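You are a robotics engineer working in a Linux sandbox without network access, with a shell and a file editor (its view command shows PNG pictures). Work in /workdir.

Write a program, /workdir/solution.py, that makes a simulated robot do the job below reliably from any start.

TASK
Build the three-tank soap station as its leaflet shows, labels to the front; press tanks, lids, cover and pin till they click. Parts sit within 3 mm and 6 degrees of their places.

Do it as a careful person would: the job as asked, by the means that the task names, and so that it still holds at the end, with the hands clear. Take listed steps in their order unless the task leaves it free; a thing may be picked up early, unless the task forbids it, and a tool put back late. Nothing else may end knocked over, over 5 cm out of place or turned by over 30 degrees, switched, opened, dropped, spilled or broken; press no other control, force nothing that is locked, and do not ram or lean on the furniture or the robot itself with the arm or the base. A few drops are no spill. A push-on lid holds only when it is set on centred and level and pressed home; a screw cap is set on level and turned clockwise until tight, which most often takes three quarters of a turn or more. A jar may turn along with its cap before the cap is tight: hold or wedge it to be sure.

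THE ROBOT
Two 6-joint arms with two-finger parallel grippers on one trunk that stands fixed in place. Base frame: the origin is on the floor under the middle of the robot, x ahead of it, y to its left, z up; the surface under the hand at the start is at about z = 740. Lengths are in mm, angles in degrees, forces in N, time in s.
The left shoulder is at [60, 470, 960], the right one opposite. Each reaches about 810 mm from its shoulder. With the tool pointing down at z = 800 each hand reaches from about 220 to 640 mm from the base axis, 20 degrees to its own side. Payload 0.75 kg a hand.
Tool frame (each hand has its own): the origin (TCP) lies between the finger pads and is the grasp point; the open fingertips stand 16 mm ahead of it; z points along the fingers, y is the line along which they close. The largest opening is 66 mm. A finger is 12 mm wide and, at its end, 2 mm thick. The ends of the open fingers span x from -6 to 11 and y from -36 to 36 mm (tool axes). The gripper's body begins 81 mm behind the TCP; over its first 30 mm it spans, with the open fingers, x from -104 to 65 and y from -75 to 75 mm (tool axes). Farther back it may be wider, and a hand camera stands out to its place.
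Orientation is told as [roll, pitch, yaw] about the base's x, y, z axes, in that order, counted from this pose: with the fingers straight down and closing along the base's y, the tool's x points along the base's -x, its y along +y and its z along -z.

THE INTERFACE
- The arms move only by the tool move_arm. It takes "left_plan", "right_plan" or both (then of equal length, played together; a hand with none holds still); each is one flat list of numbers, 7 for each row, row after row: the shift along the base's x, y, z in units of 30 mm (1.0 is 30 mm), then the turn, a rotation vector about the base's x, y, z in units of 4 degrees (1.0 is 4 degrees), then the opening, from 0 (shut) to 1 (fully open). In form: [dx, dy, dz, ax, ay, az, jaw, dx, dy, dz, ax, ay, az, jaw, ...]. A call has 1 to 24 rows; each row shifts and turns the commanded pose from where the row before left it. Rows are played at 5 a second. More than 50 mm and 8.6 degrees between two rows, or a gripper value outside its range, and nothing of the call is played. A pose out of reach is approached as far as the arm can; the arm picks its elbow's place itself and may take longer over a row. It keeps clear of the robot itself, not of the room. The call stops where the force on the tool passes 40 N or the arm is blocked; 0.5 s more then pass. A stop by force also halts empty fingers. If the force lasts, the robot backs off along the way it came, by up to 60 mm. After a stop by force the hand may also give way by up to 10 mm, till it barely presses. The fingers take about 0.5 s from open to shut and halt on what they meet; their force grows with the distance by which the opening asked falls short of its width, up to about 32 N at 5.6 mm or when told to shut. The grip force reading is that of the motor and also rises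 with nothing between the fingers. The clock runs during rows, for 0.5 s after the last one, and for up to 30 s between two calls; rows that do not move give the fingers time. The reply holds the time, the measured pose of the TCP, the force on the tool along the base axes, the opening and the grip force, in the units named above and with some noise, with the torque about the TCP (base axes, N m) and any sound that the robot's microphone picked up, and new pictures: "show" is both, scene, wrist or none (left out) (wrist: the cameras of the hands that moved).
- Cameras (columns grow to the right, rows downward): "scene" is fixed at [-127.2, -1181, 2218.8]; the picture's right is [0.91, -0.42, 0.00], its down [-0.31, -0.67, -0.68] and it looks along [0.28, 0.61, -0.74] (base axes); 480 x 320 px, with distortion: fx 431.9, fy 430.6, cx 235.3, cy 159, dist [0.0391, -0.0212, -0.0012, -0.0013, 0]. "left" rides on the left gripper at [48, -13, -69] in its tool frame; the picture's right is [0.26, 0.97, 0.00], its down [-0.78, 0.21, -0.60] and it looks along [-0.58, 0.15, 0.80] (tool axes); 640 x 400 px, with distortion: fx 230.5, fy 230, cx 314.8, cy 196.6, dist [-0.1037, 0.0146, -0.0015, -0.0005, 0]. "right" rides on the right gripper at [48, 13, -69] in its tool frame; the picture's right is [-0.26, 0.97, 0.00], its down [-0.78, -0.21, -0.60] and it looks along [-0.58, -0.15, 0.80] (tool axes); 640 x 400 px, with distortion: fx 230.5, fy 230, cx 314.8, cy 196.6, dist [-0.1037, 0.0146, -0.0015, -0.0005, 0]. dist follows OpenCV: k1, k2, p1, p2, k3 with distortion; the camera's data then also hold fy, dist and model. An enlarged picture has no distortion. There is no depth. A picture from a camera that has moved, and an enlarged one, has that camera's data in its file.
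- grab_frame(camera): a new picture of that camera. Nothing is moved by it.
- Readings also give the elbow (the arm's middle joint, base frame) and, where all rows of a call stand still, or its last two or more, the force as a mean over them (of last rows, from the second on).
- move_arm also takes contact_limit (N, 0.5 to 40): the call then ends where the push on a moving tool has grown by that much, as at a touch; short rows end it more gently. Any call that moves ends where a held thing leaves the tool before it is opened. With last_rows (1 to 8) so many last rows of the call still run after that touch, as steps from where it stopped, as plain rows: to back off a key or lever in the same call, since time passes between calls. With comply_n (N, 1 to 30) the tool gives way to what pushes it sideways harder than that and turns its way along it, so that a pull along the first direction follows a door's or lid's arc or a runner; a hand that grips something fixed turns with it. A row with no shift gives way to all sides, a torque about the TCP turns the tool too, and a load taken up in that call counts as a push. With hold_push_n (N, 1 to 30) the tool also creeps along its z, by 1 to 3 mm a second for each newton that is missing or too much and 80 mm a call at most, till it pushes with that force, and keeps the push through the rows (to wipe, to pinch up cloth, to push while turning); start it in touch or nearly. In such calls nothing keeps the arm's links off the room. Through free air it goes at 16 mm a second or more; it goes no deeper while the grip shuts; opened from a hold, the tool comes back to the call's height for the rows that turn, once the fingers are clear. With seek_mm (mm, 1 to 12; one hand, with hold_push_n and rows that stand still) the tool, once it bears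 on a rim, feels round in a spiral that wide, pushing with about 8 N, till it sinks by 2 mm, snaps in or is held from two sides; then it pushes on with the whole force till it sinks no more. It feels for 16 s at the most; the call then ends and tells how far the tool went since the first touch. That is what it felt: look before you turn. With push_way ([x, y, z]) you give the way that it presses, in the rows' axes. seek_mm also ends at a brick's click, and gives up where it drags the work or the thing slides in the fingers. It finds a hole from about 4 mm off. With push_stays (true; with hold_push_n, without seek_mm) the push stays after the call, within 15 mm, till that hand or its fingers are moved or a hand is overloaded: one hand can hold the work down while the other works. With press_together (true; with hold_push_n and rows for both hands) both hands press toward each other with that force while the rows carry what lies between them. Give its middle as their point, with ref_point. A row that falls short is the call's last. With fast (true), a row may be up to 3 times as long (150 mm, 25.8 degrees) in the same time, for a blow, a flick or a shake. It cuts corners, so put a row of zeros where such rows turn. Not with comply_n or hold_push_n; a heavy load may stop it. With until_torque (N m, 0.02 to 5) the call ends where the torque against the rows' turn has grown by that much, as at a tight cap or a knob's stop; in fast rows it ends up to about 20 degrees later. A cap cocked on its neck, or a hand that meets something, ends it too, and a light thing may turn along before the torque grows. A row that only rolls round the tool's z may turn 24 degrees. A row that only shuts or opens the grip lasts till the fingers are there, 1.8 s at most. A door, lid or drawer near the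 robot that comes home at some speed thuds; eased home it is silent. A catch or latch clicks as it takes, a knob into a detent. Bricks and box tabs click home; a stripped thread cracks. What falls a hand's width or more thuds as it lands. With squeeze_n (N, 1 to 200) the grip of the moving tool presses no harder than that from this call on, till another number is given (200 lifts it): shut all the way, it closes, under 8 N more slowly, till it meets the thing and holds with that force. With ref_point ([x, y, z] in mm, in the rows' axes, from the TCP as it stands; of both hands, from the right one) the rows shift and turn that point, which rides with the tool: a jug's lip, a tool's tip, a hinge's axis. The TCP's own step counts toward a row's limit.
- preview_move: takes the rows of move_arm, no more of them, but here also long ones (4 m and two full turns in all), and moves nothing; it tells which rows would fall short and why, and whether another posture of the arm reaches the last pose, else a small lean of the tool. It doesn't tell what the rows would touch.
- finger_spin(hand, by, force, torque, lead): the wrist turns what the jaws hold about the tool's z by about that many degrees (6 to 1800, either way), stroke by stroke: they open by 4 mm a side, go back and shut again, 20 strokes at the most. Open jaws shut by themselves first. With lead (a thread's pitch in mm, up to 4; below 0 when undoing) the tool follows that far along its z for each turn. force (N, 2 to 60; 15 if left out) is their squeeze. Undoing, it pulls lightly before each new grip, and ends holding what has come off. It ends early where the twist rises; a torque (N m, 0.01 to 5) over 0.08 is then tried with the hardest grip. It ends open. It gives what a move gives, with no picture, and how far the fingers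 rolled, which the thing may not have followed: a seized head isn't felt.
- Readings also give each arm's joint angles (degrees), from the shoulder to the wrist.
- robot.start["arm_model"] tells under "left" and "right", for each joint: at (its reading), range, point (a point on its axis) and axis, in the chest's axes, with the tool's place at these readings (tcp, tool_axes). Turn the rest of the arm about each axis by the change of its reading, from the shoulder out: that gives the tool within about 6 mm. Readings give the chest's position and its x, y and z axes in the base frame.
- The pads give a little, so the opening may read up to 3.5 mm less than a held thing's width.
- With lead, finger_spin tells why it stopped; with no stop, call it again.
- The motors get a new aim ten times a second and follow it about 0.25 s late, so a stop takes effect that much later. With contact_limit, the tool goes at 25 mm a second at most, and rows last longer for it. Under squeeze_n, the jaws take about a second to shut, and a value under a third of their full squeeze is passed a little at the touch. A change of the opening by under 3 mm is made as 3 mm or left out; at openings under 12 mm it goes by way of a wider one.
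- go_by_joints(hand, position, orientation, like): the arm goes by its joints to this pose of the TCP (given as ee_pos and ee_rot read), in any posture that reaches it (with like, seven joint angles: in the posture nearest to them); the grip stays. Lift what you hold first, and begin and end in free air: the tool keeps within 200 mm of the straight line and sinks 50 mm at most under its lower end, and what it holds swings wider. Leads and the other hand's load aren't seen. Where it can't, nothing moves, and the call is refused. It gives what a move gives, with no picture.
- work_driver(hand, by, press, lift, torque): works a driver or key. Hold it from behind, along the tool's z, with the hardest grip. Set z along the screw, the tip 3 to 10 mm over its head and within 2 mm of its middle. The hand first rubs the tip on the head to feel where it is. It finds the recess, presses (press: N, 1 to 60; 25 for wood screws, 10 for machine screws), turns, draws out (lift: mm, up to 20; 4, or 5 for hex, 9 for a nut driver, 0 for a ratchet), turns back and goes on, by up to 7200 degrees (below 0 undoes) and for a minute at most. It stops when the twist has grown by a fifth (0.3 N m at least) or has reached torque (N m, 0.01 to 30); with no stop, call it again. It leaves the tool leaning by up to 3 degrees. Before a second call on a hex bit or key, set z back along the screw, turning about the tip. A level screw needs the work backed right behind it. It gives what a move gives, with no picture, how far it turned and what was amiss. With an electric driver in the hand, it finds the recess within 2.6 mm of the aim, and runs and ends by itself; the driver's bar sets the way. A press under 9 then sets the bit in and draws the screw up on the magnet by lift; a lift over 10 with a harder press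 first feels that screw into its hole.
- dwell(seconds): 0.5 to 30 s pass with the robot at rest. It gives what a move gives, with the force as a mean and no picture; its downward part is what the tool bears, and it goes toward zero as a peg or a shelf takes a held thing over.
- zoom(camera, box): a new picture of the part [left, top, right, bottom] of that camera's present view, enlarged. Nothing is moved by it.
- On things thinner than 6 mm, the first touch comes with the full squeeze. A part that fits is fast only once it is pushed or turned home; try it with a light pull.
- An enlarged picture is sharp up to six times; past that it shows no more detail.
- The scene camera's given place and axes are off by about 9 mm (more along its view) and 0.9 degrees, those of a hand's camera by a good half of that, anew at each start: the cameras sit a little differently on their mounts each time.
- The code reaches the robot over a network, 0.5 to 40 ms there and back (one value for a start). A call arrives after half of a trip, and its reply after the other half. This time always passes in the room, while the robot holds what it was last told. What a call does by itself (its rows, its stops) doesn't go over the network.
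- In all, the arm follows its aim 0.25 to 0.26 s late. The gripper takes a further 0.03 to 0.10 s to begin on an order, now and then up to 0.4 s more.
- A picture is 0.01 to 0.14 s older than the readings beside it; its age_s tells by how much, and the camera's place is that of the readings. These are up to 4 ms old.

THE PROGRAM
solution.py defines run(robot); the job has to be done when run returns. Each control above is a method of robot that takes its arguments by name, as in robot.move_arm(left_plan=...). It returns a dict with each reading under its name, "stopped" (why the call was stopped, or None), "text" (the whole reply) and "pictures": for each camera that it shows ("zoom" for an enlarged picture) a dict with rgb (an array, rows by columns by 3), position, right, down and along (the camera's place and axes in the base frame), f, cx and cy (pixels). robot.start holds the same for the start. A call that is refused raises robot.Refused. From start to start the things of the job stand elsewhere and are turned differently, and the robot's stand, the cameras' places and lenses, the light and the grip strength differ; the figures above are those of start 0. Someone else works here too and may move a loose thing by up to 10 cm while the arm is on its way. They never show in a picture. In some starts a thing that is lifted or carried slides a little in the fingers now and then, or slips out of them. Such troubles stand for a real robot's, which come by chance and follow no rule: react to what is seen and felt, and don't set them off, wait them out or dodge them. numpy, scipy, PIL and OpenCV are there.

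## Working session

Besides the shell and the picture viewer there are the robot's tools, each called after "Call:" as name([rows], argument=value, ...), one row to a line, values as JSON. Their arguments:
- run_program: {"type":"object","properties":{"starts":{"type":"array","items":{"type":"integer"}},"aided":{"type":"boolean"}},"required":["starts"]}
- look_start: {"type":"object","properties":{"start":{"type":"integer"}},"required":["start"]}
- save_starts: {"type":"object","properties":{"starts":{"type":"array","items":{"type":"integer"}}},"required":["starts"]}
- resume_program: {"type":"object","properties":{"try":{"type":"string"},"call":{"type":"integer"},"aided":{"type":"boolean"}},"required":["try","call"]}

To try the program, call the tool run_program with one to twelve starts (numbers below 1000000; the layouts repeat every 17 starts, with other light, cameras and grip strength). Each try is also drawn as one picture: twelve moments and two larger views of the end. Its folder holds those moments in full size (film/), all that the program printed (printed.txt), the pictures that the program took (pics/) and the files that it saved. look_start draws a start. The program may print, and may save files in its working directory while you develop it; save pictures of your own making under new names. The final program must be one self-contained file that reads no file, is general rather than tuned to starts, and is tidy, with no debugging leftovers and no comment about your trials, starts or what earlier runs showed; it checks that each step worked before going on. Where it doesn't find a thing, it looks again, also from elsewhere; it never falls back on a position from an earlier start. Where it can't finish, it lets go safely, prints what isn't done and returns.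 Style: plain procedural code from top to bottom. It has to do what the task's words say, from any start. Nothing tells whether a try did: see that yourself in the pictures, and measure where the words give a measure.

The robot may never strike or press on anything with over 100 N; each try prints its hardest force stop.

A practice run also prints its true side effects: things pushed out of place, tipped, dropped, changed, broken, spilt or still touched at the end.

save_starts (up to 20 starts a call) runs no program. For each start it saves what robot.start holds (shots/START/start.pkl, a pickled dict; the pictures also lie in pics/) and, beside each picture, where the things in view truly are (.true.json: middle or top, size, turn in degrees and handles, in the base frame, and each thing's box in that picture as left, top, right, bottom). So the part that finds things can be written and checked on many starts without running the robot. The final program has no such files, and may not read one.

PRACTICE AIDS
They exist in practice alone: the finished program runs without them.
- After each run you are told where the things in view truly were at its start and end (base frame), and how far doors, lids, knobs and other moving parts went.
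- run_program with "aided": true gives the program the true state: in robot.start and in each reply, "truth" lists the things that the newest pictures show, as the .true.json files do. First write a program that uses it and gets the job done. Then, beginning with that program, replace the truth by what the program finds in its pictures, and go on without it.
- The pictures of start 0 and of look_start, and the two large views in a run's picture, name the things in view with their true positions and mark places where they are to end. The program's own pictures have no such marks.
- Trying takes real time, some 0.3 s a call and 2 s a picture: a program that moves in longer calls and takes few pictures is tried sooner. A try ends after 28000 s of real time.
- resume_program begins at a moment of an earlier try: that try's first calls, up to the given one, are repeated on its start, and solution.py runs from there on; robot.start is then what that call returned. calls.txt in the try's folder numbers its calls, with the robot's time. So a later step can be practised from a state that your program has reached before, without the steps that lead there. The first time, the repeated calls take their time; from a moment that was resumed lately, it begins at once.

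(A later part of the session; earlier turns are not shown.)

```bash
cd /workdir && ls && wc -l src/*.py dev/*.py && ls runs | tail -8 && cat runs/015_start0/log.txt | head -200
```

```text
dev
pics
runs
shots
solution.py
src
start0
   203 src/10_geom.py
   100 src/20_shapes.py
    64 src/25_arm.py
   273 src/30_vision.py
   133 src/40_motion.py
   119 src/45_calib.py
   138 src/50_route.py
    80 src/55_kinds.py
   349 src/60_find.py
   138 src/70_plan.py
   189 src/80_work.py
    29 dev/ba_stand.py
    11 dev/body.py
     4 dev/build.py
    23 dev/cal1.py
    36 dev/cal2.py
    13 dev/cal3.py
    17 dev/dbg.py
     6 dev/ed.py
    13 dev/fit_board.py
    33 dev/fit_finger.py
    18 dev/fit_finger0.py
    20 dev/fit_finger2.py
    45 dev/fit_parts.py
    44 dev/fit_parts2.py
    17 dev/fit_stand.py
    14 dev/fr.py
    80 dev/lib.py
    15 dev/mont.py
    16 dev/mos.py
    14 dev/ortho.py
     8 dev/plat.py
    31 dev/t_collect.py
    16 dev/t_find.py
    24 dev/t_motion.py
    11 dev/t_plan.py
    14 dev/t_plan2.py
     4 dev/t_survey.py
    14 dev/t_work.py
     9 dev/truths.py
     8 dev/v1.py
    24 dev/v2.py
    10 dev/v3.py
     8 dev/v4.py
     4 dev/v5.py
    13 dev/v6.py
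    68 dev/xlib.py
  2520 total
012_start3
013_start3
014_start1
014_start3
014_start4
014_start9
015_start0
015_start8
4 kit 0.36 1467 [435.3 -52.2 742.9]
7 kit 0.43 1231 [422.9 -77.5 755.3]
10 stand right 0.2 778 [12.   3.4 18.4  2.6 -0.6 -4.2] [26.  20.  17.2  2.4  2.9  3.5]
10 board right 0.46 408 [-17.4 -12.9  -4.1  -0.    2.9  -0.7] [25.9 19.9 17.2  2.4  2.9  3.5]
13 stand right 0.6 900 [ 0.4 -0.5 -0.4 -0.   0.  -0.1] [3.5 3.5 2.9 0.4 0.4 0.8]
13 board right 0.42 308 [-0.9  0.6 -0.2  0.   0.   0.1] [1.6 1.5 0.7 0.2 0.2 0.3]
15 stand right 0.47 593 [ 0.3 -0.4  0.6  0.1  0.1  0. ] [1.7 1.7 1.4 0.2 0.3 0.2]
15 board right 0.46 692 [ 1.1  0.3  0.6  0.  -0.1 -0. ] [0.9 0.9 0.7 0.1 0.1 0.1]
18 stand right 0.44 13 [-0.3 -1.9 -3.3 -0.4  0.1 -0. ] [2.9 2.7 3.3 0.4 0.3 0.2]
18 board right 0.35 303 [ 0.6 -4.4 -2.2 -0.4 -0.1 -0. ] [2.9 2.7 3.3 0.4 0.3 0.2]
21 stand right 0.52 220 [-1.  -0.7 -0.2 -0.  -0.   0.2] [2.5 1.7 2.2 0.3 0.3 0.2]
21 board right 0.44 684 [ 1.5 -1.5 -0.6 -0.2 -0.2  0.1] [0.8 0.9 0.9 0.2 0.2 0.1]
24 stand right 0.52 942 [ 1.   0.6  0.   0.  -0.1 -0.1] [1.3 1.4 1.2 0.2 0.2 0.2]
24 board right 0.43 800 [ 0.7 -0.1 -0.3 -0.1  0.1 -0.1] [0.7 0.7 0.6 0.1 0.1 0.1]
28 stand left 0.41 1386 [ 0.7 -0.1  2.3 -0.  -0.2  0.2] [2.4 2.1 1.9 0.2 0.3 0.4]
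28 board left 0.56 310 [-0.5  0.7  0.9 -0.   0.   0.2] [0.7 0.9 0.8 0.1 0.2 0.2]
31 stand left 0.46 994 [ 0.7 -0.1  0.8 -0.1 -0.1  0.1] [1.2 1.  0.8 0.2 0.2 0.1]
31 board left 0.45 521 [-0.2 -0.5  0.1 -0.   0.1  0.1] [0.6 0.7 0.6 0.1 0.1 0.1]
33 stand left 0.35 558 [-0.5  0.3 -0.1 -0.2  0.2 -0.1] [1.6 1.1 1.3 0.2 0.3 0.1]
33 board left 0.41 739 [-0.   0.6  0.3 -0.  -0.  -0.2] [1.7 1.1 1.3 0.2 0.3 0.1]
36 stand left 0.0 0 [0. 0. 0. 0. 0. 0.] [1.9 2.4 3.6 0.4 0.2 0.2]
36 board left 0.36 509 [ 0.3  0.7 -0.7 -0.   0.3  0.3] [2.  2.4 3.6 0.4 0.3 0.2]
39 stand left 0.47 227 [-0.4 -0.3  0.5 -0.1  0.  -0.1] [1.1 0.7 1.  0.2 0.2 0.2]
39 board left 0.37 773 [ 0.3  0.6 -0.2 -0.1 -0.1 -0.1] [0.7 0.5 0.7 0.1 0.1 0.1]
43 stand left 0.51 336 [ 0.8 -0.   0.6  0.  -0.1  0. ] [1.  1.2 1.2 0.2 0.1 0.2]
43 board left 0.56 642 [ 0.4 -0.8  0.2 -0.1 -0.   0. ] [0.6 0.6 0.6 0.1 0.1 0.1]
43 soap tank [ 552.6 -462.3  756. ] 10864 0.5 256 832 80
43 green push plate [382.8 106.  756. ] 1248 0.41 67 306 7
43 soap lid [382.8 106.  756. ] 1248 0.2 12 357 82
43 green push plate [ 430.5 -321.7  756. ] 2896 0.3 27 290 48
43 soap tank [ 430.5 -321.7  756. ] 2896 0.06 70 878 85
43 soap lid [ 430.5 -321.7  756. ] 2896 0.48 81 305 2
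43 green push plate [383.7 158.2 756. ] 944 0.15 -9 252 19
43 soap lid [383.7 158.2 756. ] 944 0.11 -27 345 89
43 blue push plate [ 342.4 -173.4  756. ] 2704 0.27 19 285 87
43 gel tank [ 342.4 -173.4  756. ] 2704 0.05 -46 956 94
43 gel lid [ 342.4 -173.4  756. ] 2704 0.41 77 362 1
43 blue push plate [416.2 227.  756. ] 1376 0.45 73 282 2
43 gel tank [416.2 227.  756. ] 1376 0.1 20 907 178
43 gel lid [416.2 227.  756. ] 1376 0.23 16 317 83
43 blue push plate [ 552.8 -325.7  756. ] 4560 0.19 -1 264 93
43 gel tank [ 552.8 -325.7  756. ] 4560 0.4 535 836 1
43 gel lid [ 552.8 -325.7  756. ] 4560 0.27 29 379 82
43 blue push plate [ 328.  -224.2  756. ] 528 0.05 -33 222 3
43 gel lid [ 347.4 -118.2  756. ] 992 0.06 -47 358 7
43 orange push plate [ 414.1 -407.2  756. ] 2672 0.4 38 204 89
43 lotion tank [ 414.1 -407.2  756. ] 2672 0.19 -13 679 177
43 lotion lid [ 414.1 -407.2  756. ] 2672 0.58 101 278 1
43 orange push plate [ 554.3 -226.9  756. ] 4928 0.16 -9 362 84
43 lotion tank [ 554.3 -226.9  756. ] 4928 0.37 424 927 0
43 lotion lid [ 554.3 -226.9  756. ] 4928 0.21 6 376 9
43 orange push plate [ 406.4 -221.4  756. ] 784 0.03 -51 322 10
43 lotion lid [ 406.4 -221.4  756. ] 784 0.01 -57 298 16
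43 orange push plate [375.8 313.2 756. ] 1120 0.35 48 309 3
43 lotion lid [375.8 313.2 756. ] 1120 0.19 9 362 92
43 lock pin [ 405.1 -221.9  756. ] 896 0.28 42 411 100
43 drip pan [ 318.2 -321.2  756. ] 13360 0.32 64 838 1
43 top cover [ 318.2 -321.2  756. ] 13360 0.55 272 872 1
43 drip pan [540.3 204.6 756. ] 19968 0.45 343 1652 1
43 top cover [540.3 204.6 756. ] 19968 0.27 27 898 13
43 gel pump [338.9 289.8 756. ] 848 0.43 77 399 1
43 gel pump [290.2 308.2 756. ] 608 0.32 28 353 2
43 gel pump [327.7 160.2 756. ] 768 0.39 65 426 0
43 gel pump [225.3 173.7 756. ] 1216 0.09 -60 404 14
43 gel pump [222.9 218.5 756. ] 576 0.1 -54 380 92
43 gel pump [222.9 496.5 756. ] 1280 0.13 -36 324 72
43 gel pump [224.2 128.9 756. ] 576 0.14 -32 339 93
43 lotion pump [223.3  89.3 756. ] 672 0.1 -57 406 76
43 CHECKPOINT drip pan
48 inspect drip pan 2 0.41 148 32 0
48 plan drip pan [('left', np.float64(29.0), 160)]
50 stand left 0.0 0 [0. 0. 0. 0. 0. 0.] [0.6 0.6 0.9 0.1 0.1 0.1]
50 board left 0.88 34 [ 0.  -0.1  0.1 -0.   0.  -0. ] [0.6 0.6 0.9 0.1 0.1 0.1]
51 take drip pan 0.51 517 [ 1.2  2.  -1.9  0.1 -0.6  0.3]
60 at grip [ 0.4 -0.2  0.6 -0.1 -0.3  0.1]
61 width 29.2 29.0
64 load drip pan 0.46 488 [-0.2 -0.4 -0.7 -0.   0.7  0.1]
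68 stand left 0.46 547 [-0.  -0.5 -0.9  0.   0.1 -0. ] [0.7 0.7 0.9 0.1 0.1 0.1]
68 load drip pan 0.41 977 [0.2 0.3 0.1 0.4 0.2 0.3]
71 stand left 0.43 450 [ 0.9 -0.4  0.3  0.  -0.2 -0. ] [0.6 0.5 0.5 0.1 0.1 0.1]
71 load drip pan 0.44 975 [-0.1  0.   0.  -0.   0.  -0. ]
79 push 0.0 [ 0.5  0.6 -3.1  0.   0.2 -0.2] [-2.4  3.1 -0.1] 29.2 []
85 stand left 0.33 760 [-1.7  0.   0.9  0.1  0.1  0.1] [1.2 1.1 0.5 0.1 0.1 0.4]
85 seat drip pan 0.47 1160 [ 0.9  0.1 -1.1 -0.4 -0.4 -0.7]
85 CHECKPOINT soap pump
89 inspect soap pump 2 0.58 123 -17 0
89 plan soap pump [('left', np.float64(16.0), 150)]
91 stand left 0.0 0 [0. 0. 0. 0. 0. 0.] [0.9 0.6 0.8 0.1 0.1 0.1]
91 board left 0.55 259 [-1.1 -0.6 -0.3  0.   0.2  0. ] [1.  0.6 0.8 0.1 0.1 0.1]
92 take soap pump 0.53 169 [ 0.4 -0.6  2.8 -0.1  0.2 -0.4]
94 at grip [ 0.  -0.2  0.2  0.1  0.3 -0. ]
95 width 14.6 16.0
98 load soap pump 0.55 101 [-0.2 -0.1  0.8  0.2 -0.6  0.2]
102 stand left 0.44 1668 [ 1.1 -0.3  0.3 -0.1 -0.1 -0.1] [0.6 0.6 0.6 0.1 0.1 0.1]
102 load soap pump 0.54 199 [ 0.  -0.4 -0.1  0.1 -0.1  0.5]
105 stand left 0.43 477 [ 1.9 -1.2  0.9 -0.2 -0.1 -0.2] [0.5 0.5 0.5 0.1 0.1 0.1]
105 load soap pump 0.52 198 [-0.3  0.5  0.1 -0.3 -0.2 -0.4]
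111 above [ 0.1  0.1 -2.1  0.1  0.1  0.1]
112 push 2.0 [ 0.9  0.5  5.9 -0.1 -0.3  0.2] [ 5.4 -9.7  0.6] 14.6 []
113 push 2.0 [ 0.6  0.8 -0.4 -0.2  0.2  0.3] [ 2.5 -8.9  6.9] 14.6 []
119 stand left 0.43 700 [ 0.  -0.6 -0.2  0.1 -0.1 -0.1] [1.1 1.1 0.5 0.1 0.1 0.4]
119 seat soap pump 0.46 342 [0.4 0.  0.5 0.1 0.3 1.3]
119 CHECKPOINT lotion pump
125 inspect lotion pump 2 0.6 154 -54 1
125 plan lotion pump [('left', np.float64(16.0), 140)]
128 stand left 0.0 0 [0. 0. 0. 0. 0. 0.] [0.8 0.6 0.6 0.1 0.1 0.1]
128 board left 0.68 335 [ 0.8  1.  -1.1 -0.   0.1  0.2] [0.7 0.7 0.7 0.1 0.1 0.1]
129 take lotion pump 0.57 188 [-0.1 -0.3  0.6  0.4  0.1  1.7]
135 at grip [ 0.   0.5 -1.2 -0.1  0.1  0.4]
136 width 14.6 16.0
139 load lotion pump 0.43 101 [-0.3  1.   0.2 -0.9  0.3 -0.7]
143 stand left 0.5 2101 [ 0.   0.6  0.5 -0.1 -0.1  0.1] [0.5 0.6 0.5 0.1 0.1 0.1]
143 load lotion pump 0.58 214 [ 0.3 -1.  -0.5  0.5 -0.   0.9]
146 stand left 0.44 724 [ 0.3  0.1  0.9 -0.  -0.  -0. ] [0.5 0.5 0.5 0.1 0.1 0.1]
146 load lotion pump 0.53 211 [-0.5  0.6  0.2 -0.1 -0.3 -0.6]
152 above [-0.3  1.1 -1.   0.3  0.2  0. ]
153 push 2.0 [ 1.  -1.   2.8 -0.3 -0.4 -0. ] [ 0.4 -0.3  0.2] 14.6 []
154 push 2.0 [ 1.2  0.3 -0.9  0.2 -0.2 -0.1] [ 0.5 -1.6  0.2] 14.6 []
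160 stand left 0.41 1052 [-0.5  0.3  0.4 -0.  -0.   0. ] [1.1 1.1 0.5 0.1 0.1 0.4]
160 seat lotion pump 0.46 364 [-0.7  0.6  0.6  0.   0.1 -0.6]
160 CHECKPOINT gel pump
166 inspect gel pump 2 0.64 156 -38 1
166 plan gel pump [('left', np.float64(16.0), 150)]
169 stand left 0.31 123 [ 0.7  0.5  0.   0.1 -0.   0. ] [0.6 0.6 0.5 0.1 0.1 0.1]
169 board left 0.54 420 [-0.8  0.  -0.9 -0.   0.1  0. ] [0.6 0.7 0.6 0.1 0.1 0.1]
170 take gel pump 0.6 177 [ 0.   0.   0.4  1.  -0.3  0.8]
175 at grip [ 0.3 -0.2 -0.5  0.2  0.2 -0.2]
176 width 14.6 16.0
179 load gel pump 0.49 197 [-0.4  0.3 -0.2 -0.3  0.2  0. ]
183 stand left 0.57 897 [-0.  -0.1 -0.3  0.1 -0.1 -0. ] [0.6 0.6 0.6 0.1 0.1 0.1]
183 load gel pump 0.44 394 [-0.   0.1  0.6 -0.3  0.1 -0.1]
186 stand left 0.48 766 [ 1.2 -0.9  0.7 -0.  -0.1 -0.1] [0.5 0.5 0.5 0.1 0.1 0.1]
186 load gel pump 0.41 393 [-0.1  0.   0.  -0.4  0.1 -0.6]
192 above [ 0.4 -1.6  4.5 -0.6 -0.3 -0.1]
193 push 2.0 [ 0.3 -0.1  3.1 -0.1 -0.1  0.1] [ 0.6 -1.7  0.5] 14.6 []
194 push 2.0 [ 0.7  0.2  0.3 -0.1  0.   0.2] [-2.3  0.5  1.3] 14.6 []
200 stand left 0.47 836 [-0.4  0.5  0.2  0.  -0.1  0. ] [1.1 1.1 0.5 0.1 0.1 0.4]
200 seat gel pump 0.44 340 [-0.1  0.4 -0.3  0.1  0.2 -0.2]
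200 CHECKPOINT green push plate
204 inspect green push plate 2 0.43 95 25 7
204 plan green push plate [('left', np.float64(44.0), 180), ('left', np.float64(44.0), 130)]
207 stand left 0.36 94 [-0.5 -0.2 -1.6 -0.1  0.2  0.2] [0.6 0.5 0.5 0.1 0.1 0.1]
207 board left 0.59 219 [-0.4  0.3 -0.3  0.   0.   0. ] [0.6 0.6 0.5 0.1 0.1 0.1]
208 take green push plate 0.48 161 [ 0.2  0.2  0.2  0.6  0.5 -0.1]
214 at grip [-1.1 -0.2  0.1  0.   0.2  0.1]
215 width 43.2 44.0
218 load green push plate 0.45 161 [-0.8  0.2 -0.2  0.1  0.5  0.3]
221 stand left 0.37 181 [-1.3  0.4  0.6 -0.   0.1  0.1] [0.5 0.5 0.6 0.1 0.1 0.1]
221 board left 0.75 148 [-0.6  0.2 -0.6  0.1  0.  -0.1] [0.5 0.5 0.5 0.1 0.1 0.1]
221 load green push plate 0.57 161 [-0.3  0.   0.7 -0.1 -0.2 -0.5]
223 put [-1.  -0.1 -0.9 -0.   0.2 -0. ]
227 plan green push plate [('left', np.float64(44.0), 130)]
229 stand left 0.34 202 [ 0.3  0.7  0.6 -0.2 -0.2  0. ] [0.6 0.7 0.6 0.1 0.1 0.1]
229 board left 0.71 166 [-0.2 -0.2 -0.1 -0.   0.1 -0. ] [0.6 0.7 0.7 0.1 0.1 0.1]
230 take green push plate 0.56 161 [-1.1  0.1  0.2 -1.4  0.  -0.5]
235 at grip [-0.2  0.2  0.7  0.1  0.1  0.1]
236 width 43.2 44.0
239 load green push plate 0.57 158 [-2.3  0.2 -0.4 -0.2 -0.3 -0.2]
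244 stand left 0.39 1106 [ 1.2 -0.9  0.8 -0.2 -0.2  0.1] [0.6 0.7 0.6 0.1 0.1 0.1]
244 load green push plate 0.39 308 [ 0.3 -0.   0.1  0.4  0.3  0.7]
247 stand left 0.44 1032 [ 1.2 -0.   0.3 -0.  -0.1 -0. ] [0.4 0.5 0.5 0.1 0.1 0.1]
247 load green push plate 0.32 318 [-0.4  0.1  0.3 -0.5 -0.5 -0.4]
253 above [ 0.2 -0.1  0.4 -0.  -0.1  0. ]
254 push 2.0 [-0.2 -0.6  2.  -0.5 -0.1  0.1] [ 1.7 -2.8  0.3] 43.2 []
255 push 2.0 [-0.2 -0.9 -1.5 -0.5  0.   0.2] [-1.6  5.9  2.5] 43.2 []
261 stand left 0.41 1172 [-0.4  0.2  0.2 -0.  -0.  -0. ] [1.1 1.1 0.5 0.1 0.1 0.4]
261 seat green push plate 0.47 322 [ 2.   0.6 -0.4 -0.4 -1.8 -0.2]
261 CHECKPOINT orange push plate
266 inspect orange push plate 2 0.48 116 38 2
266 plan orange push plate [('left', np.float64(44.0), 150)]
269 stand left 0.0 0 [0. 0. 0. 0. 0. 0.] [0.8 0.5 0.6 0.1 0.1 0.1]
269 board left 0.67 180 [-1.4  0.4 -0.9  0.   0.1 -0.1] [0.9 0.6 0.7 0.1 0.1 0.1]
270 take orange push plate 0.54 161 [ 0.5 -0.1  0.  -0.3 -0.1  0.3]
277 Traceback (most recent call last):
  File "solution.py", line 1821, in run
    try: fit_part(cell,part)
         ~~~~~~~~^^^^^^^^^^^
  File "solution.py", line 1781, in fit_part
    take(cell, part, move)
    ~~~~^^^^^^^^^^^^^^^^^^
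  File "solution.py", line 1647, in take
    settle(cell, arm, tool, 0.9)
    ~~~~~~^^^^^^^^^^^^^^^^^^^^^^
  File "solution.py", line 760, in settle
    move_tool(cell, arm, T, 4.0)
    ~~~~~~~~~^^^^^^^^^^^^^^^^^^^
  File "solution.py", line 752, in move_tool
    drive(cell, arm, path)
    ~~~~~^^^^^^^^^^^^^^^^^
  File "solution.py", line 730, in drive
    raise Trouble(f"the {arm.hand} arm stopped: {stopped}")
<run_path>.Trouble: the left arm stopped: stopped in row 1 (left hand): the force on the tool passed its limit at 46 N (the readings are from after the stop); the commanded pose is now the measured one

277 CHECKPOINT end
```

```bash
cd /workdir && cat src/10_geom.py src/20_shapes.py src/25_arm.py
```

```text
import functools
import itertools
from types import SimpleNamespace as Record

import cv2
import numpy as np
from scipy.optimize import least_squares
from scipy.spatial import ConvexHull
from scipy.spatial.transform import Rotation

# ----------------------------------------------------------------------------
# Rigid poses (4 x 4, mm) and small steps (3 shifts in mm, 3 turns in degrees)
# ----------------------------------------------------------------------------

DEG = np.pi / 180
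EX, EY, EZ = np.eye(3)


def unit(v):
    return v / np.maximum(np.linalg.norm(v, axis=-1, keepdims=True), 1e-9)


def turn(axis, degrees):
    """Rotation matrices; like the helpers below, it also takes stacks."""
    vector = np.asarray(axis, float) * (np.asarray(degrees, float)[..., None] * DEG)
    return Rotation.from_rotvec(vector.reshape(-1, 3)).as_matrix().reshape(*vector.shape, 3)


def rotvec(R):
    return Rotation.from_matrix(R.reshape(-1, 3, 3)).as_rotvec().reshape(R.shape[:-1]) / DEG


def pose(position=(0, 0, 0), R=np.eye(3)):
    T = np.zeros((*np.broadcast_shapes(np.shape(position)[:-1], R.shape[:-2]), 4, 4))
    T[..., :3, :3], T[..., :3, 3], T[..., 3, 3] = R, position, 1
    return T


def inv(T):
    R = np.swapaxes(T[..., :3, :3], -1, -2)
    return pose(-(R @ T[..., :3, 3:])[..., 0], R)


def apply(T, points):
    origin = T[..., :3, 3] if T.ndim == 2 or np.ndim(points) == 1 else T[..., None, :3, 3]
    return np.asarray(points, float) @ np.swapaxes(T[..., :3, :3], -1, -2) + origin


def shifted(T, shift):
    return pose(T[..., :3, 3] + shift, T[..., :3, :3])


def stepped(T, step):
    """T shifted, and turned about its own origin, in the axes of its parent frame."""
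    step = np.asarray(step, float)
    return pose(T[..., :3, 3] + step[..., :3], turn(step[..., 3:], 1) @ T[..., :3, :3])


def step_between(A, B):
    R = B[..., :3, :3] @ np.swapaxes(A[..., :3, :3], -1, -2)
    return np.concatenate([B[..., :3, 3] - A[..., :3, 3], rotvec(R)], -1)


def gap(A, B):
    """Distance and angle between two poses."""
    step = step_between(A, B)
    return np.linalg.norm(step[..., :3], axis=-1), np.linalg.norm(step[..., 3:], axis=-1)


def tilt_of(T):
    return np.arccos(np.clip(T[2, 2], -1, 1)) / DEG


def covariance(*sigmas):
    return np.diag(np.array(sigmas, float) ** 2)


def information(*sigmas):
    return np.linalg.inv(covariance(*sigmas))


# ----------------------------------------------------------------------------
# Shapes: unions of convex solids, with lines drawn on their faces
# ----------------------------------------------------------------------------

def solid(points, bevel=0.0):
    points = np.array(points, float)
    hull = ConvexHull(points)
    rounded = np.round(hull.equations * [1e3, 1e3, 1e3, 20]) + 0.0
    _, first, face = np.unique(rounded, axis=0, return_index=True, return_inverse=True)
    face, planes, edges = face.ravel(), hull.equations[first], []
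    for i, neighbours in enumerate(hull.neighbors):
        for k, j in enumerate(neighbours):
            n1, n2 = planes[face[i], :3], planes[face[j], :3]
            if i < j and n1 @ n2 < 0.9999:
                edges.append((*np.delete(hull.simplices[i], k), n1, n2))
    return Record(points=points, planes=planes, edges=edges, bevel=bevel, triangles=points[hull.simplices],
                  low=points.min(0), high=points.max(0))


def box(x0, x1, y0, y1, z0, z1, bevel=0.0):
    return solid(list(itertools.product((x0, x1), (y0, y1), (z0, z1))), bevel)


def circle(x, y, z, radius, n=20):
    a = np.arange(n) * 2 * np.pi / n
    return np.c_[x + radius * np.cos(a), y + radius * np.sin(a), np.full(n, float(z))]


def lathe(x, y, *profile):
    """A round solid from (radius, height) pairs."""
    return solid(np.vstack([circle(x, y, z, r) for r, z in profile]))


def rectangle(x0, x1, y0, y1, z):
    return [(x0, y0, z), (x1, y0, z), (x1, y1, z), (x0, y1, z)]


def outline(points, normal=EZ):
    """A closed line on a face, such as the rim of a hole or of a label."""
    n = len(points)
    edges = [(i, (i + 1) % n, np.array(normal, float), np.array(normal, float)) for i in range(n)]
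    return Record(points=np.array(points, float), planes=None, edges=edges, bevel=0.0)


def depth_outside(planes, points):
    """For each point and solid, a lower bound of the distance (below zero inside)."""
    flat = points @ planes.flat[:, :3].T + planes.flat[:, 3]
    return np.maximum.reduceat(flat, planes.starts, axis=-1)


def stack_planes(blocks):
    return Record(flat=np.vstack(blocks), starts=np.cumsum([0] + [len(b) for b in blocks[:-1]]))


def make_shape(parts, spacing):
    """Samples every edge of the parts that is not buried in, or flush with, another part."""
    solids = [p for p in parts if p.planes is not None]
    planes = stack_planes([p.planes for p in solids])
    corners, rows, offset = np.vstack([p.points for p in parts]), [], 0
    for part in parts:
        for a, b, n1, n2 in part.edges:
            n = max(1, round(np.linalg.norm(part.points[a] - part.points[b]) / spacing))
            drawn = part.planes is None
            rows += [(a + offset, b + offset, (k + 0.5) / n, *n1, *n2, part.bevel, drawn)
                     for k in range(n)]
        offset += len(part.points)
    rows = np.array(rows)
    a, b = corners[rows[:, 0].astype(int)], corners[rows[:, 1].astype(int)]
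    points, n1, n2, drawn = a + (b - a) * rows[:, 2:3], rows[:, 3:6], rows[:, 6:9], rows[:, 10] > 0
    along1, along2 = unit(n2 - n1 * np.sum(n1 * n2, 1)[:, None]), unit(n1 - n2 * np.sum(n1 * n2, 1)[:, None])

    def inside(p):
        return depth_outside(planes, p).min(1) < 0

    covered1, covered2 = inside(points + 0.1 * n1 - 0.2 * along1), inside(points + 0.1 * n2 - 0.2 * along2)
    beyond = inside(points + 0.1 * unit(n1 + n2))
    keep = drawn | ~((covered1 & covered2) | ((covered1 | covered2) & ~beyond))
    return Record(points=points[keep], tangent=unit(b - a)[keep], n1=n1[keep], n2=n2[keep],
                  bevel=rows[keep, 9], smooth=((np.sum(n1 * n2, 1) > 0.85) & ~drawn)[keep],
                  source=rows[keep, :3], corners=corners, solids=solids, planes=planes,
                  low=corners.min(0), high=corners.max(0), centre=(corners.min(0) + corners.max(0)) / 2,
                  radius=np.linalg.norm(np.ptp(corners, axis=0)) / 2)


def ray_hits(shape, start, ends, far=1.0):
    """Which lines from one point toward the ends pass through the shape."""
    flat, starts = shape.planes.flat, shape.planes.starts
    slope = (ends - start) @ flat[:, :3].T
    slope[np.abs(slope) < 1e-9] = 1e-9
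    t = -(flat[:, :3] @ start + flat[:, 3]) / slope
    enter = np.maximum.reduceat(np.where(slope < 0, t, 0.0), starts, axis=1)
    leave = np.minimum.reduceat(np.where(slope > 0, t, far), starts, axis=1)
    return (enter < leave).any(1)


def surface_points(solids, spacing):
    """Points about that far apart on the solids' faces, their corners first."""
    points = [s.points for s in solids]
    for a, b, c in np.vstack([s.triangles for s in solids]):
        n = int(2 * max(np.linalg.norm(b - a), np.linalg.norm(c - a), np.linalg.norm(c - b)) / spacing) + 1
        i, j = np.triu_indices(n + 1)
        points.append(a + np.outer(i, b - a) / n + np.outer(j - i, c - a) / n)
    points = np.vstack(points)
    return points[np.unique(np.round(points / spacing) + 0.0, axis=0, return_index=True)[1]]


def clearance(points, slack, obstacles, enough=15.0):
    """For each set of points, the least distance from the obstacles, less each point's slack."""
    least, reach = np.full(len(points), enough), enough + np.broadcast_to(slack, points.shape[:2])
    low, high = points.min(1), points.max(1)
    for shape, T in obstacles:
        middle = apply(T, shape.centre)
        sets = np.flatnonzero(np.linalg.norm(middle - np.clip(middle, low, high), axis=1) < shape.radius + reach.max())
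        local = apply(inv(T), points[sets])
        row, column = np.nonzero(np.maximum(shape.low - local, local - shape.high).max(-1) < reach[sets])
        local, row = local[row, column], sets[row]
        spare = reach[row, column]
        for part in shape.solids if len(row) else ():
            near = np.maximum(part.low - local, local - part.high).max(-1) < spare
            distance = (local[near] @ part.planes[:, :3].T + part.planes[:, 3]).max(1)
            np.minimum.at(least, row[near], distance - spare[near] + enough)
    return least


# ----------------------------------------------------------------------------
# The kit. Each part's frame is as it sits in the stand: x to the back, z up
# ----------------------------------------------------------------------------

RACK_HOLES = (205, 280, 355)


def stand_parts():
    parts = [box(-40, 40, -108, 108, 0, 10, 0.8), box(32, 40, -93, 93, 10, 20, 0.5),
             box(-32, 32, -94, 94, 62, 78), box(-18, -13, -94, 94, 78, 81.8), box(23, 28, -94, 94, 78, 81.8)]
    for side in (-1, 1):
        parts += [box(-21.5, 31.5, 94 * side, 108 * side, 10, 200, 0.3), outline(circle(5, 101 * side, 200, 4.45))]
    for y in (-60, 0, 60):
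        parts += [outline(circle(5, y, 78, 10.4)), outline(rectangle(-28, -22, y - 15.6, y + 15.6, 78))]
    for y in (-90, -30, 30, 90):
        section = ((-3.4, 78), (3.4, 78), (-3.4, 90), (3.4, 90), (0, 98))
        parts.append(solid([(x, y + dy, z) for x in (-10, 20) for dy, z in section]))
    return parts


def board_parts():
    """The board round the stand's first place, with the holders that the parts come in."""
    parts = [box(-184, 133.5, -418.5, 418.5, -10, 0, 1.5), box(-168, -132, 180, 380, 0, 34, 0.5),
             box(-62, -58, 165, 395, 0, 32), lathe(-155, -125, (11.5, 0), (11.5, 14.5))]
    parts += [box(-155, -105, y - 4.5, y + 4.5, 0, 18) for y in (-340, -220)]
    return parts + [outline(circle(-150, y, 34, 10.4)) for y in RACK_HOLES]


def walls(x, y, thickness, z0, z1):
    return [box(-x, thickness - x, -y, y, z0, z1), box(x - thickness, x, -y, y, z0, z1),
            box(-x, x, -y, thickness - y, z0, z1), box(-x, x, y - thickness, y, z0, z1)]


def pan_parts():
    floor = solid([(x, y * side, z) for x, y in ((-36, 92.5), (31, 92.5), (36, 87.5)) for side in (-1, 1) for z in (0, 4)])
    return [floor, box(-61.3, -36, -14.5, 14.5, 0, 16, 1.0), *walls(36, 89.3, 2.5, 4, 12)]


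def pump_parts():
    return [lathe(0, 0, (3, 0), (3, 8)), lathe(0, 0, (8, 8), (10, 10), (10, 32)), lathe(0, 0, (15, 32), (15, 35.7)),
            lathe(0, 0, (8, 35.7), (8, 50), (6, 52)), lathe(0, 0, (8.1, 41.5), (8.1, 44))]


def plate_parts():
    tongue = solid([(x, y * side, z) for y, z in ((15, 28), (15, 15.8), (13, 12.9)) for side in (-1, 1) for x in (4.7, 9.6)])
    return [box(-9.8, -0.5, -22, 22, 0, 28, 1.2), box(-9.8, 9.7, -22, 22, 28, 36, 1.2), tongue]


def tank_parts():
    label = [(-23, y, z) for y, z in ((-20, 41), (20, 41), (20, 69), (-20, 69))]
    return [box(-23, 23, -26, 26, 0, 4), *walls(23, 26, 2.3, 4, 98), outline(label, -EX),
            outline(circle(0, 0, 0, 8.2), -EZ), outline(circle(0, 0, 4, 8.2))]


def lid_parts():
    return [box(-23, 23, -26, 26, 7.8, 17, 1.2), box(-20, 20, -23, 23, 0, 7.8, 1.2)]


def cover_parts():
    pegs = [lathe(0, y, (2.8, 0), (4, 2), (4, 14)) for y in (-101, 101)]
    return [box(-25, 25, -108, 108, 14, 23, 1.5), lathe(0, 0, (10, 23), (10, 36)), outline(circle(0, 0, 36, 5.6)), *pegs]


def pin_parts():
    return [lathe(0, 0, (2.5, 0), (4, 1.6), (4, 11)), lathe(0, 0, (7, 11), (7, 14)), box(-2.9, 2.9, -13, 13, 14, 36, 1.2)]


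def finger_parts(side):
    """One finger with its tip's inner face at y = 0, in the tool's frame."""
    def inner(z):
        return 0.1 * (16 - z)

    wedge = [(x, y, 16) for x in (-2, 8.1) for y in (0, 1.65)] + [(-14, 25.5, -37.5)]
    wedge += [(x, y, z) for x, z in ((18.7, -37.5), (18.7, -55), (-27.3, -55)) for y in (inner(z), 25.5)]
    knuckle = [(x, y, z) for x, z, _ in circle(18.3, -49.4, 0, 9.1, 16) for y in (inner(z), 25.5)]
    window = [(x, inner(z), z) for x, z in ((1.85, -1.2), (10.2, -43.4), (-15.4, -49.1))]
    mirror = np.array([1, side, 1])
    return [solid(wedge * mirror), solid(knuckle * mirror), box(-15, 19.4, 7.3 * side, 25.5 * side, -81, -55),
            outline(window * mirror, (0, -side, 0))]


def moved_parts(parts, shift):
    return [outline(p.points + shift, p.edges[0][2]) if p.planes is None else solid(p.points + shift, p.bevel)
            for p in parts]


def fingers_shape(width):
    return make_shape([p for side in (-1, 1) for p in moved_parts(finger_parts(side), side * width / 2 * EY)], 1.5)


STAND = make_shape(stand_parts(), 3)
BOARD = make_shape(board_parts(), 5)
HOLDERS = make_shape(board_parts()[1:], 50)
FINGERS = {side: make_shape(finger_parts(side), 20) for side in (-1, 1)}


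def finger_blockers(T, width):
    return [(FINGERS[side], T @ pose(side * width / 2 * EY)) for side in (-1, 1)]


# ----------------------------------------------------------------------------
# Arm kinematics. Joints are counted for both arms as for the right one
# ----------------------------------------------------------------------------

UPPER_ARM, FOREARM, HAND = np.array([60.0, 0, 300]), 300.0, 199.7
JOINT_AXES = (EZ, EY, EY, EZ, EY, EZ)
JOINT_LINKS = (0 * EZ, UPPER_ARM, FOREARM * EZ, 0 * EZ, 0 * EZ, HAND * EZ)
JOINT_LOW = np.array([-120, -80, 24, -170, 10, -170.0])    # inside the real ranges, and clear of the
JOINT_HIGH = np.array([120, 66, 160, 170, 110, 170.0])     # stretched elbow and the straight wrist
MIRROR = {"left": np.array([-1, 1, 1, -1, 1, -1]), "right": np.ones(6)}


def forward(joints):
    """The tool's pose from the shoulder, and each joint's place and axis."""
    R, p, places, axes = np.eye(3), np.zeros((*joints.shape[:-1], 3)), [], []
    for j, (axis, link) in enumerate(zip(JOINT_AXES, JOINT_LINKS)):
        R = R @ turn(axis, joints[..., j])
        places.append(p)
        axes.append(R @ axis)
        p = p + R @ link
    return pose(p, R), np.stack(places, -2), np.stack(axes, -2)


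def jacobian(joints):
    """The tool's step for one degree of each joint."""
    T, places, axes = forward(joints)
    return np.hstack([np.cross(axes, T[:3, 3] - places) * DEG, axes]).T


def backward(T):
    """The joints for tool poses from the shoulder: elbow up, wrist bent the one way."""
    x, y, z = np.moveaxis(T[..., :3, 3] - HAND * T[..., :3, 2], -1, 0)
    upper, offset = np.linalg.norm(UPPER_ARM), np.arctan2(UPPER_ARM[0], UPPER_ARM[2])
    bend = np.arccos(np.clip((x * x + y * y + z * z - upper ** 2 - FOREARM ** 2) / (2 * upper * FOREARM), -1, 1))
    lean = np.arctan2(np.hypot(x, y), z) - np.arctan2(FOREARM * np.sin(bend), upper + FOREARM * np.cos(bend))
    waist, shoulder, elbow = np.arctan2(y, x) / DEG, (lean - offset) / DEG, (bend + offset) / DEG
    W = turn(EY, -shoulder - elbow) @ turn(EZ, -waist) @ T[..., :3, :3]
    wrist = (np.arctan2(W[..., 1, 2], W[..., 0, 2]), np.arccos(np.clip(W[..., 2, 2], -1, 1)),
             np.arctan2(W[..., 2, 1], -W[..., 2, 0]))
    return np.stack([waist, shoulder, elbow, *(np.array(wrist) / DEG)], -1)


def joint_room(joints):
    """How many degrees the nearest joint limit is away."""
    return np.minimum(joints - JOINT_LOW, JOINT_HIGH - joints).min(-1)


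def read_pose(reply, hand):
    R = Rotation.from_euler("xyz", reply[hand + "_ee_rot"], degrees=True).as_matrix()
    return pose(reply[hand + "_ee_pos"], R @ np.diag([-1.0, 1, -1]))


def joints_near(joints, T):
    """Joint readings, sharpened by the finer reading of the tool's pose from the shoulder."""
    J, weight = jacobian(joints), information(0.15, 0.15, 0.15, 0.05, 0.05, 0.05)
    miss = step_between(forward(joints)[0], T)
    return joints + np.linalg.solve(J.T @ weight @ J + np.eye(6) / 0.1 ** 2, J.T @ weight @ miss)


def read_joints(reply, hand, shoulder):
    joints = np.delete(reply[hand + "_joint angles"], 2) * MIRROR[hand]
    return joints_near(joints, shifted(read_pose(reply, hand), -shoulder))
```

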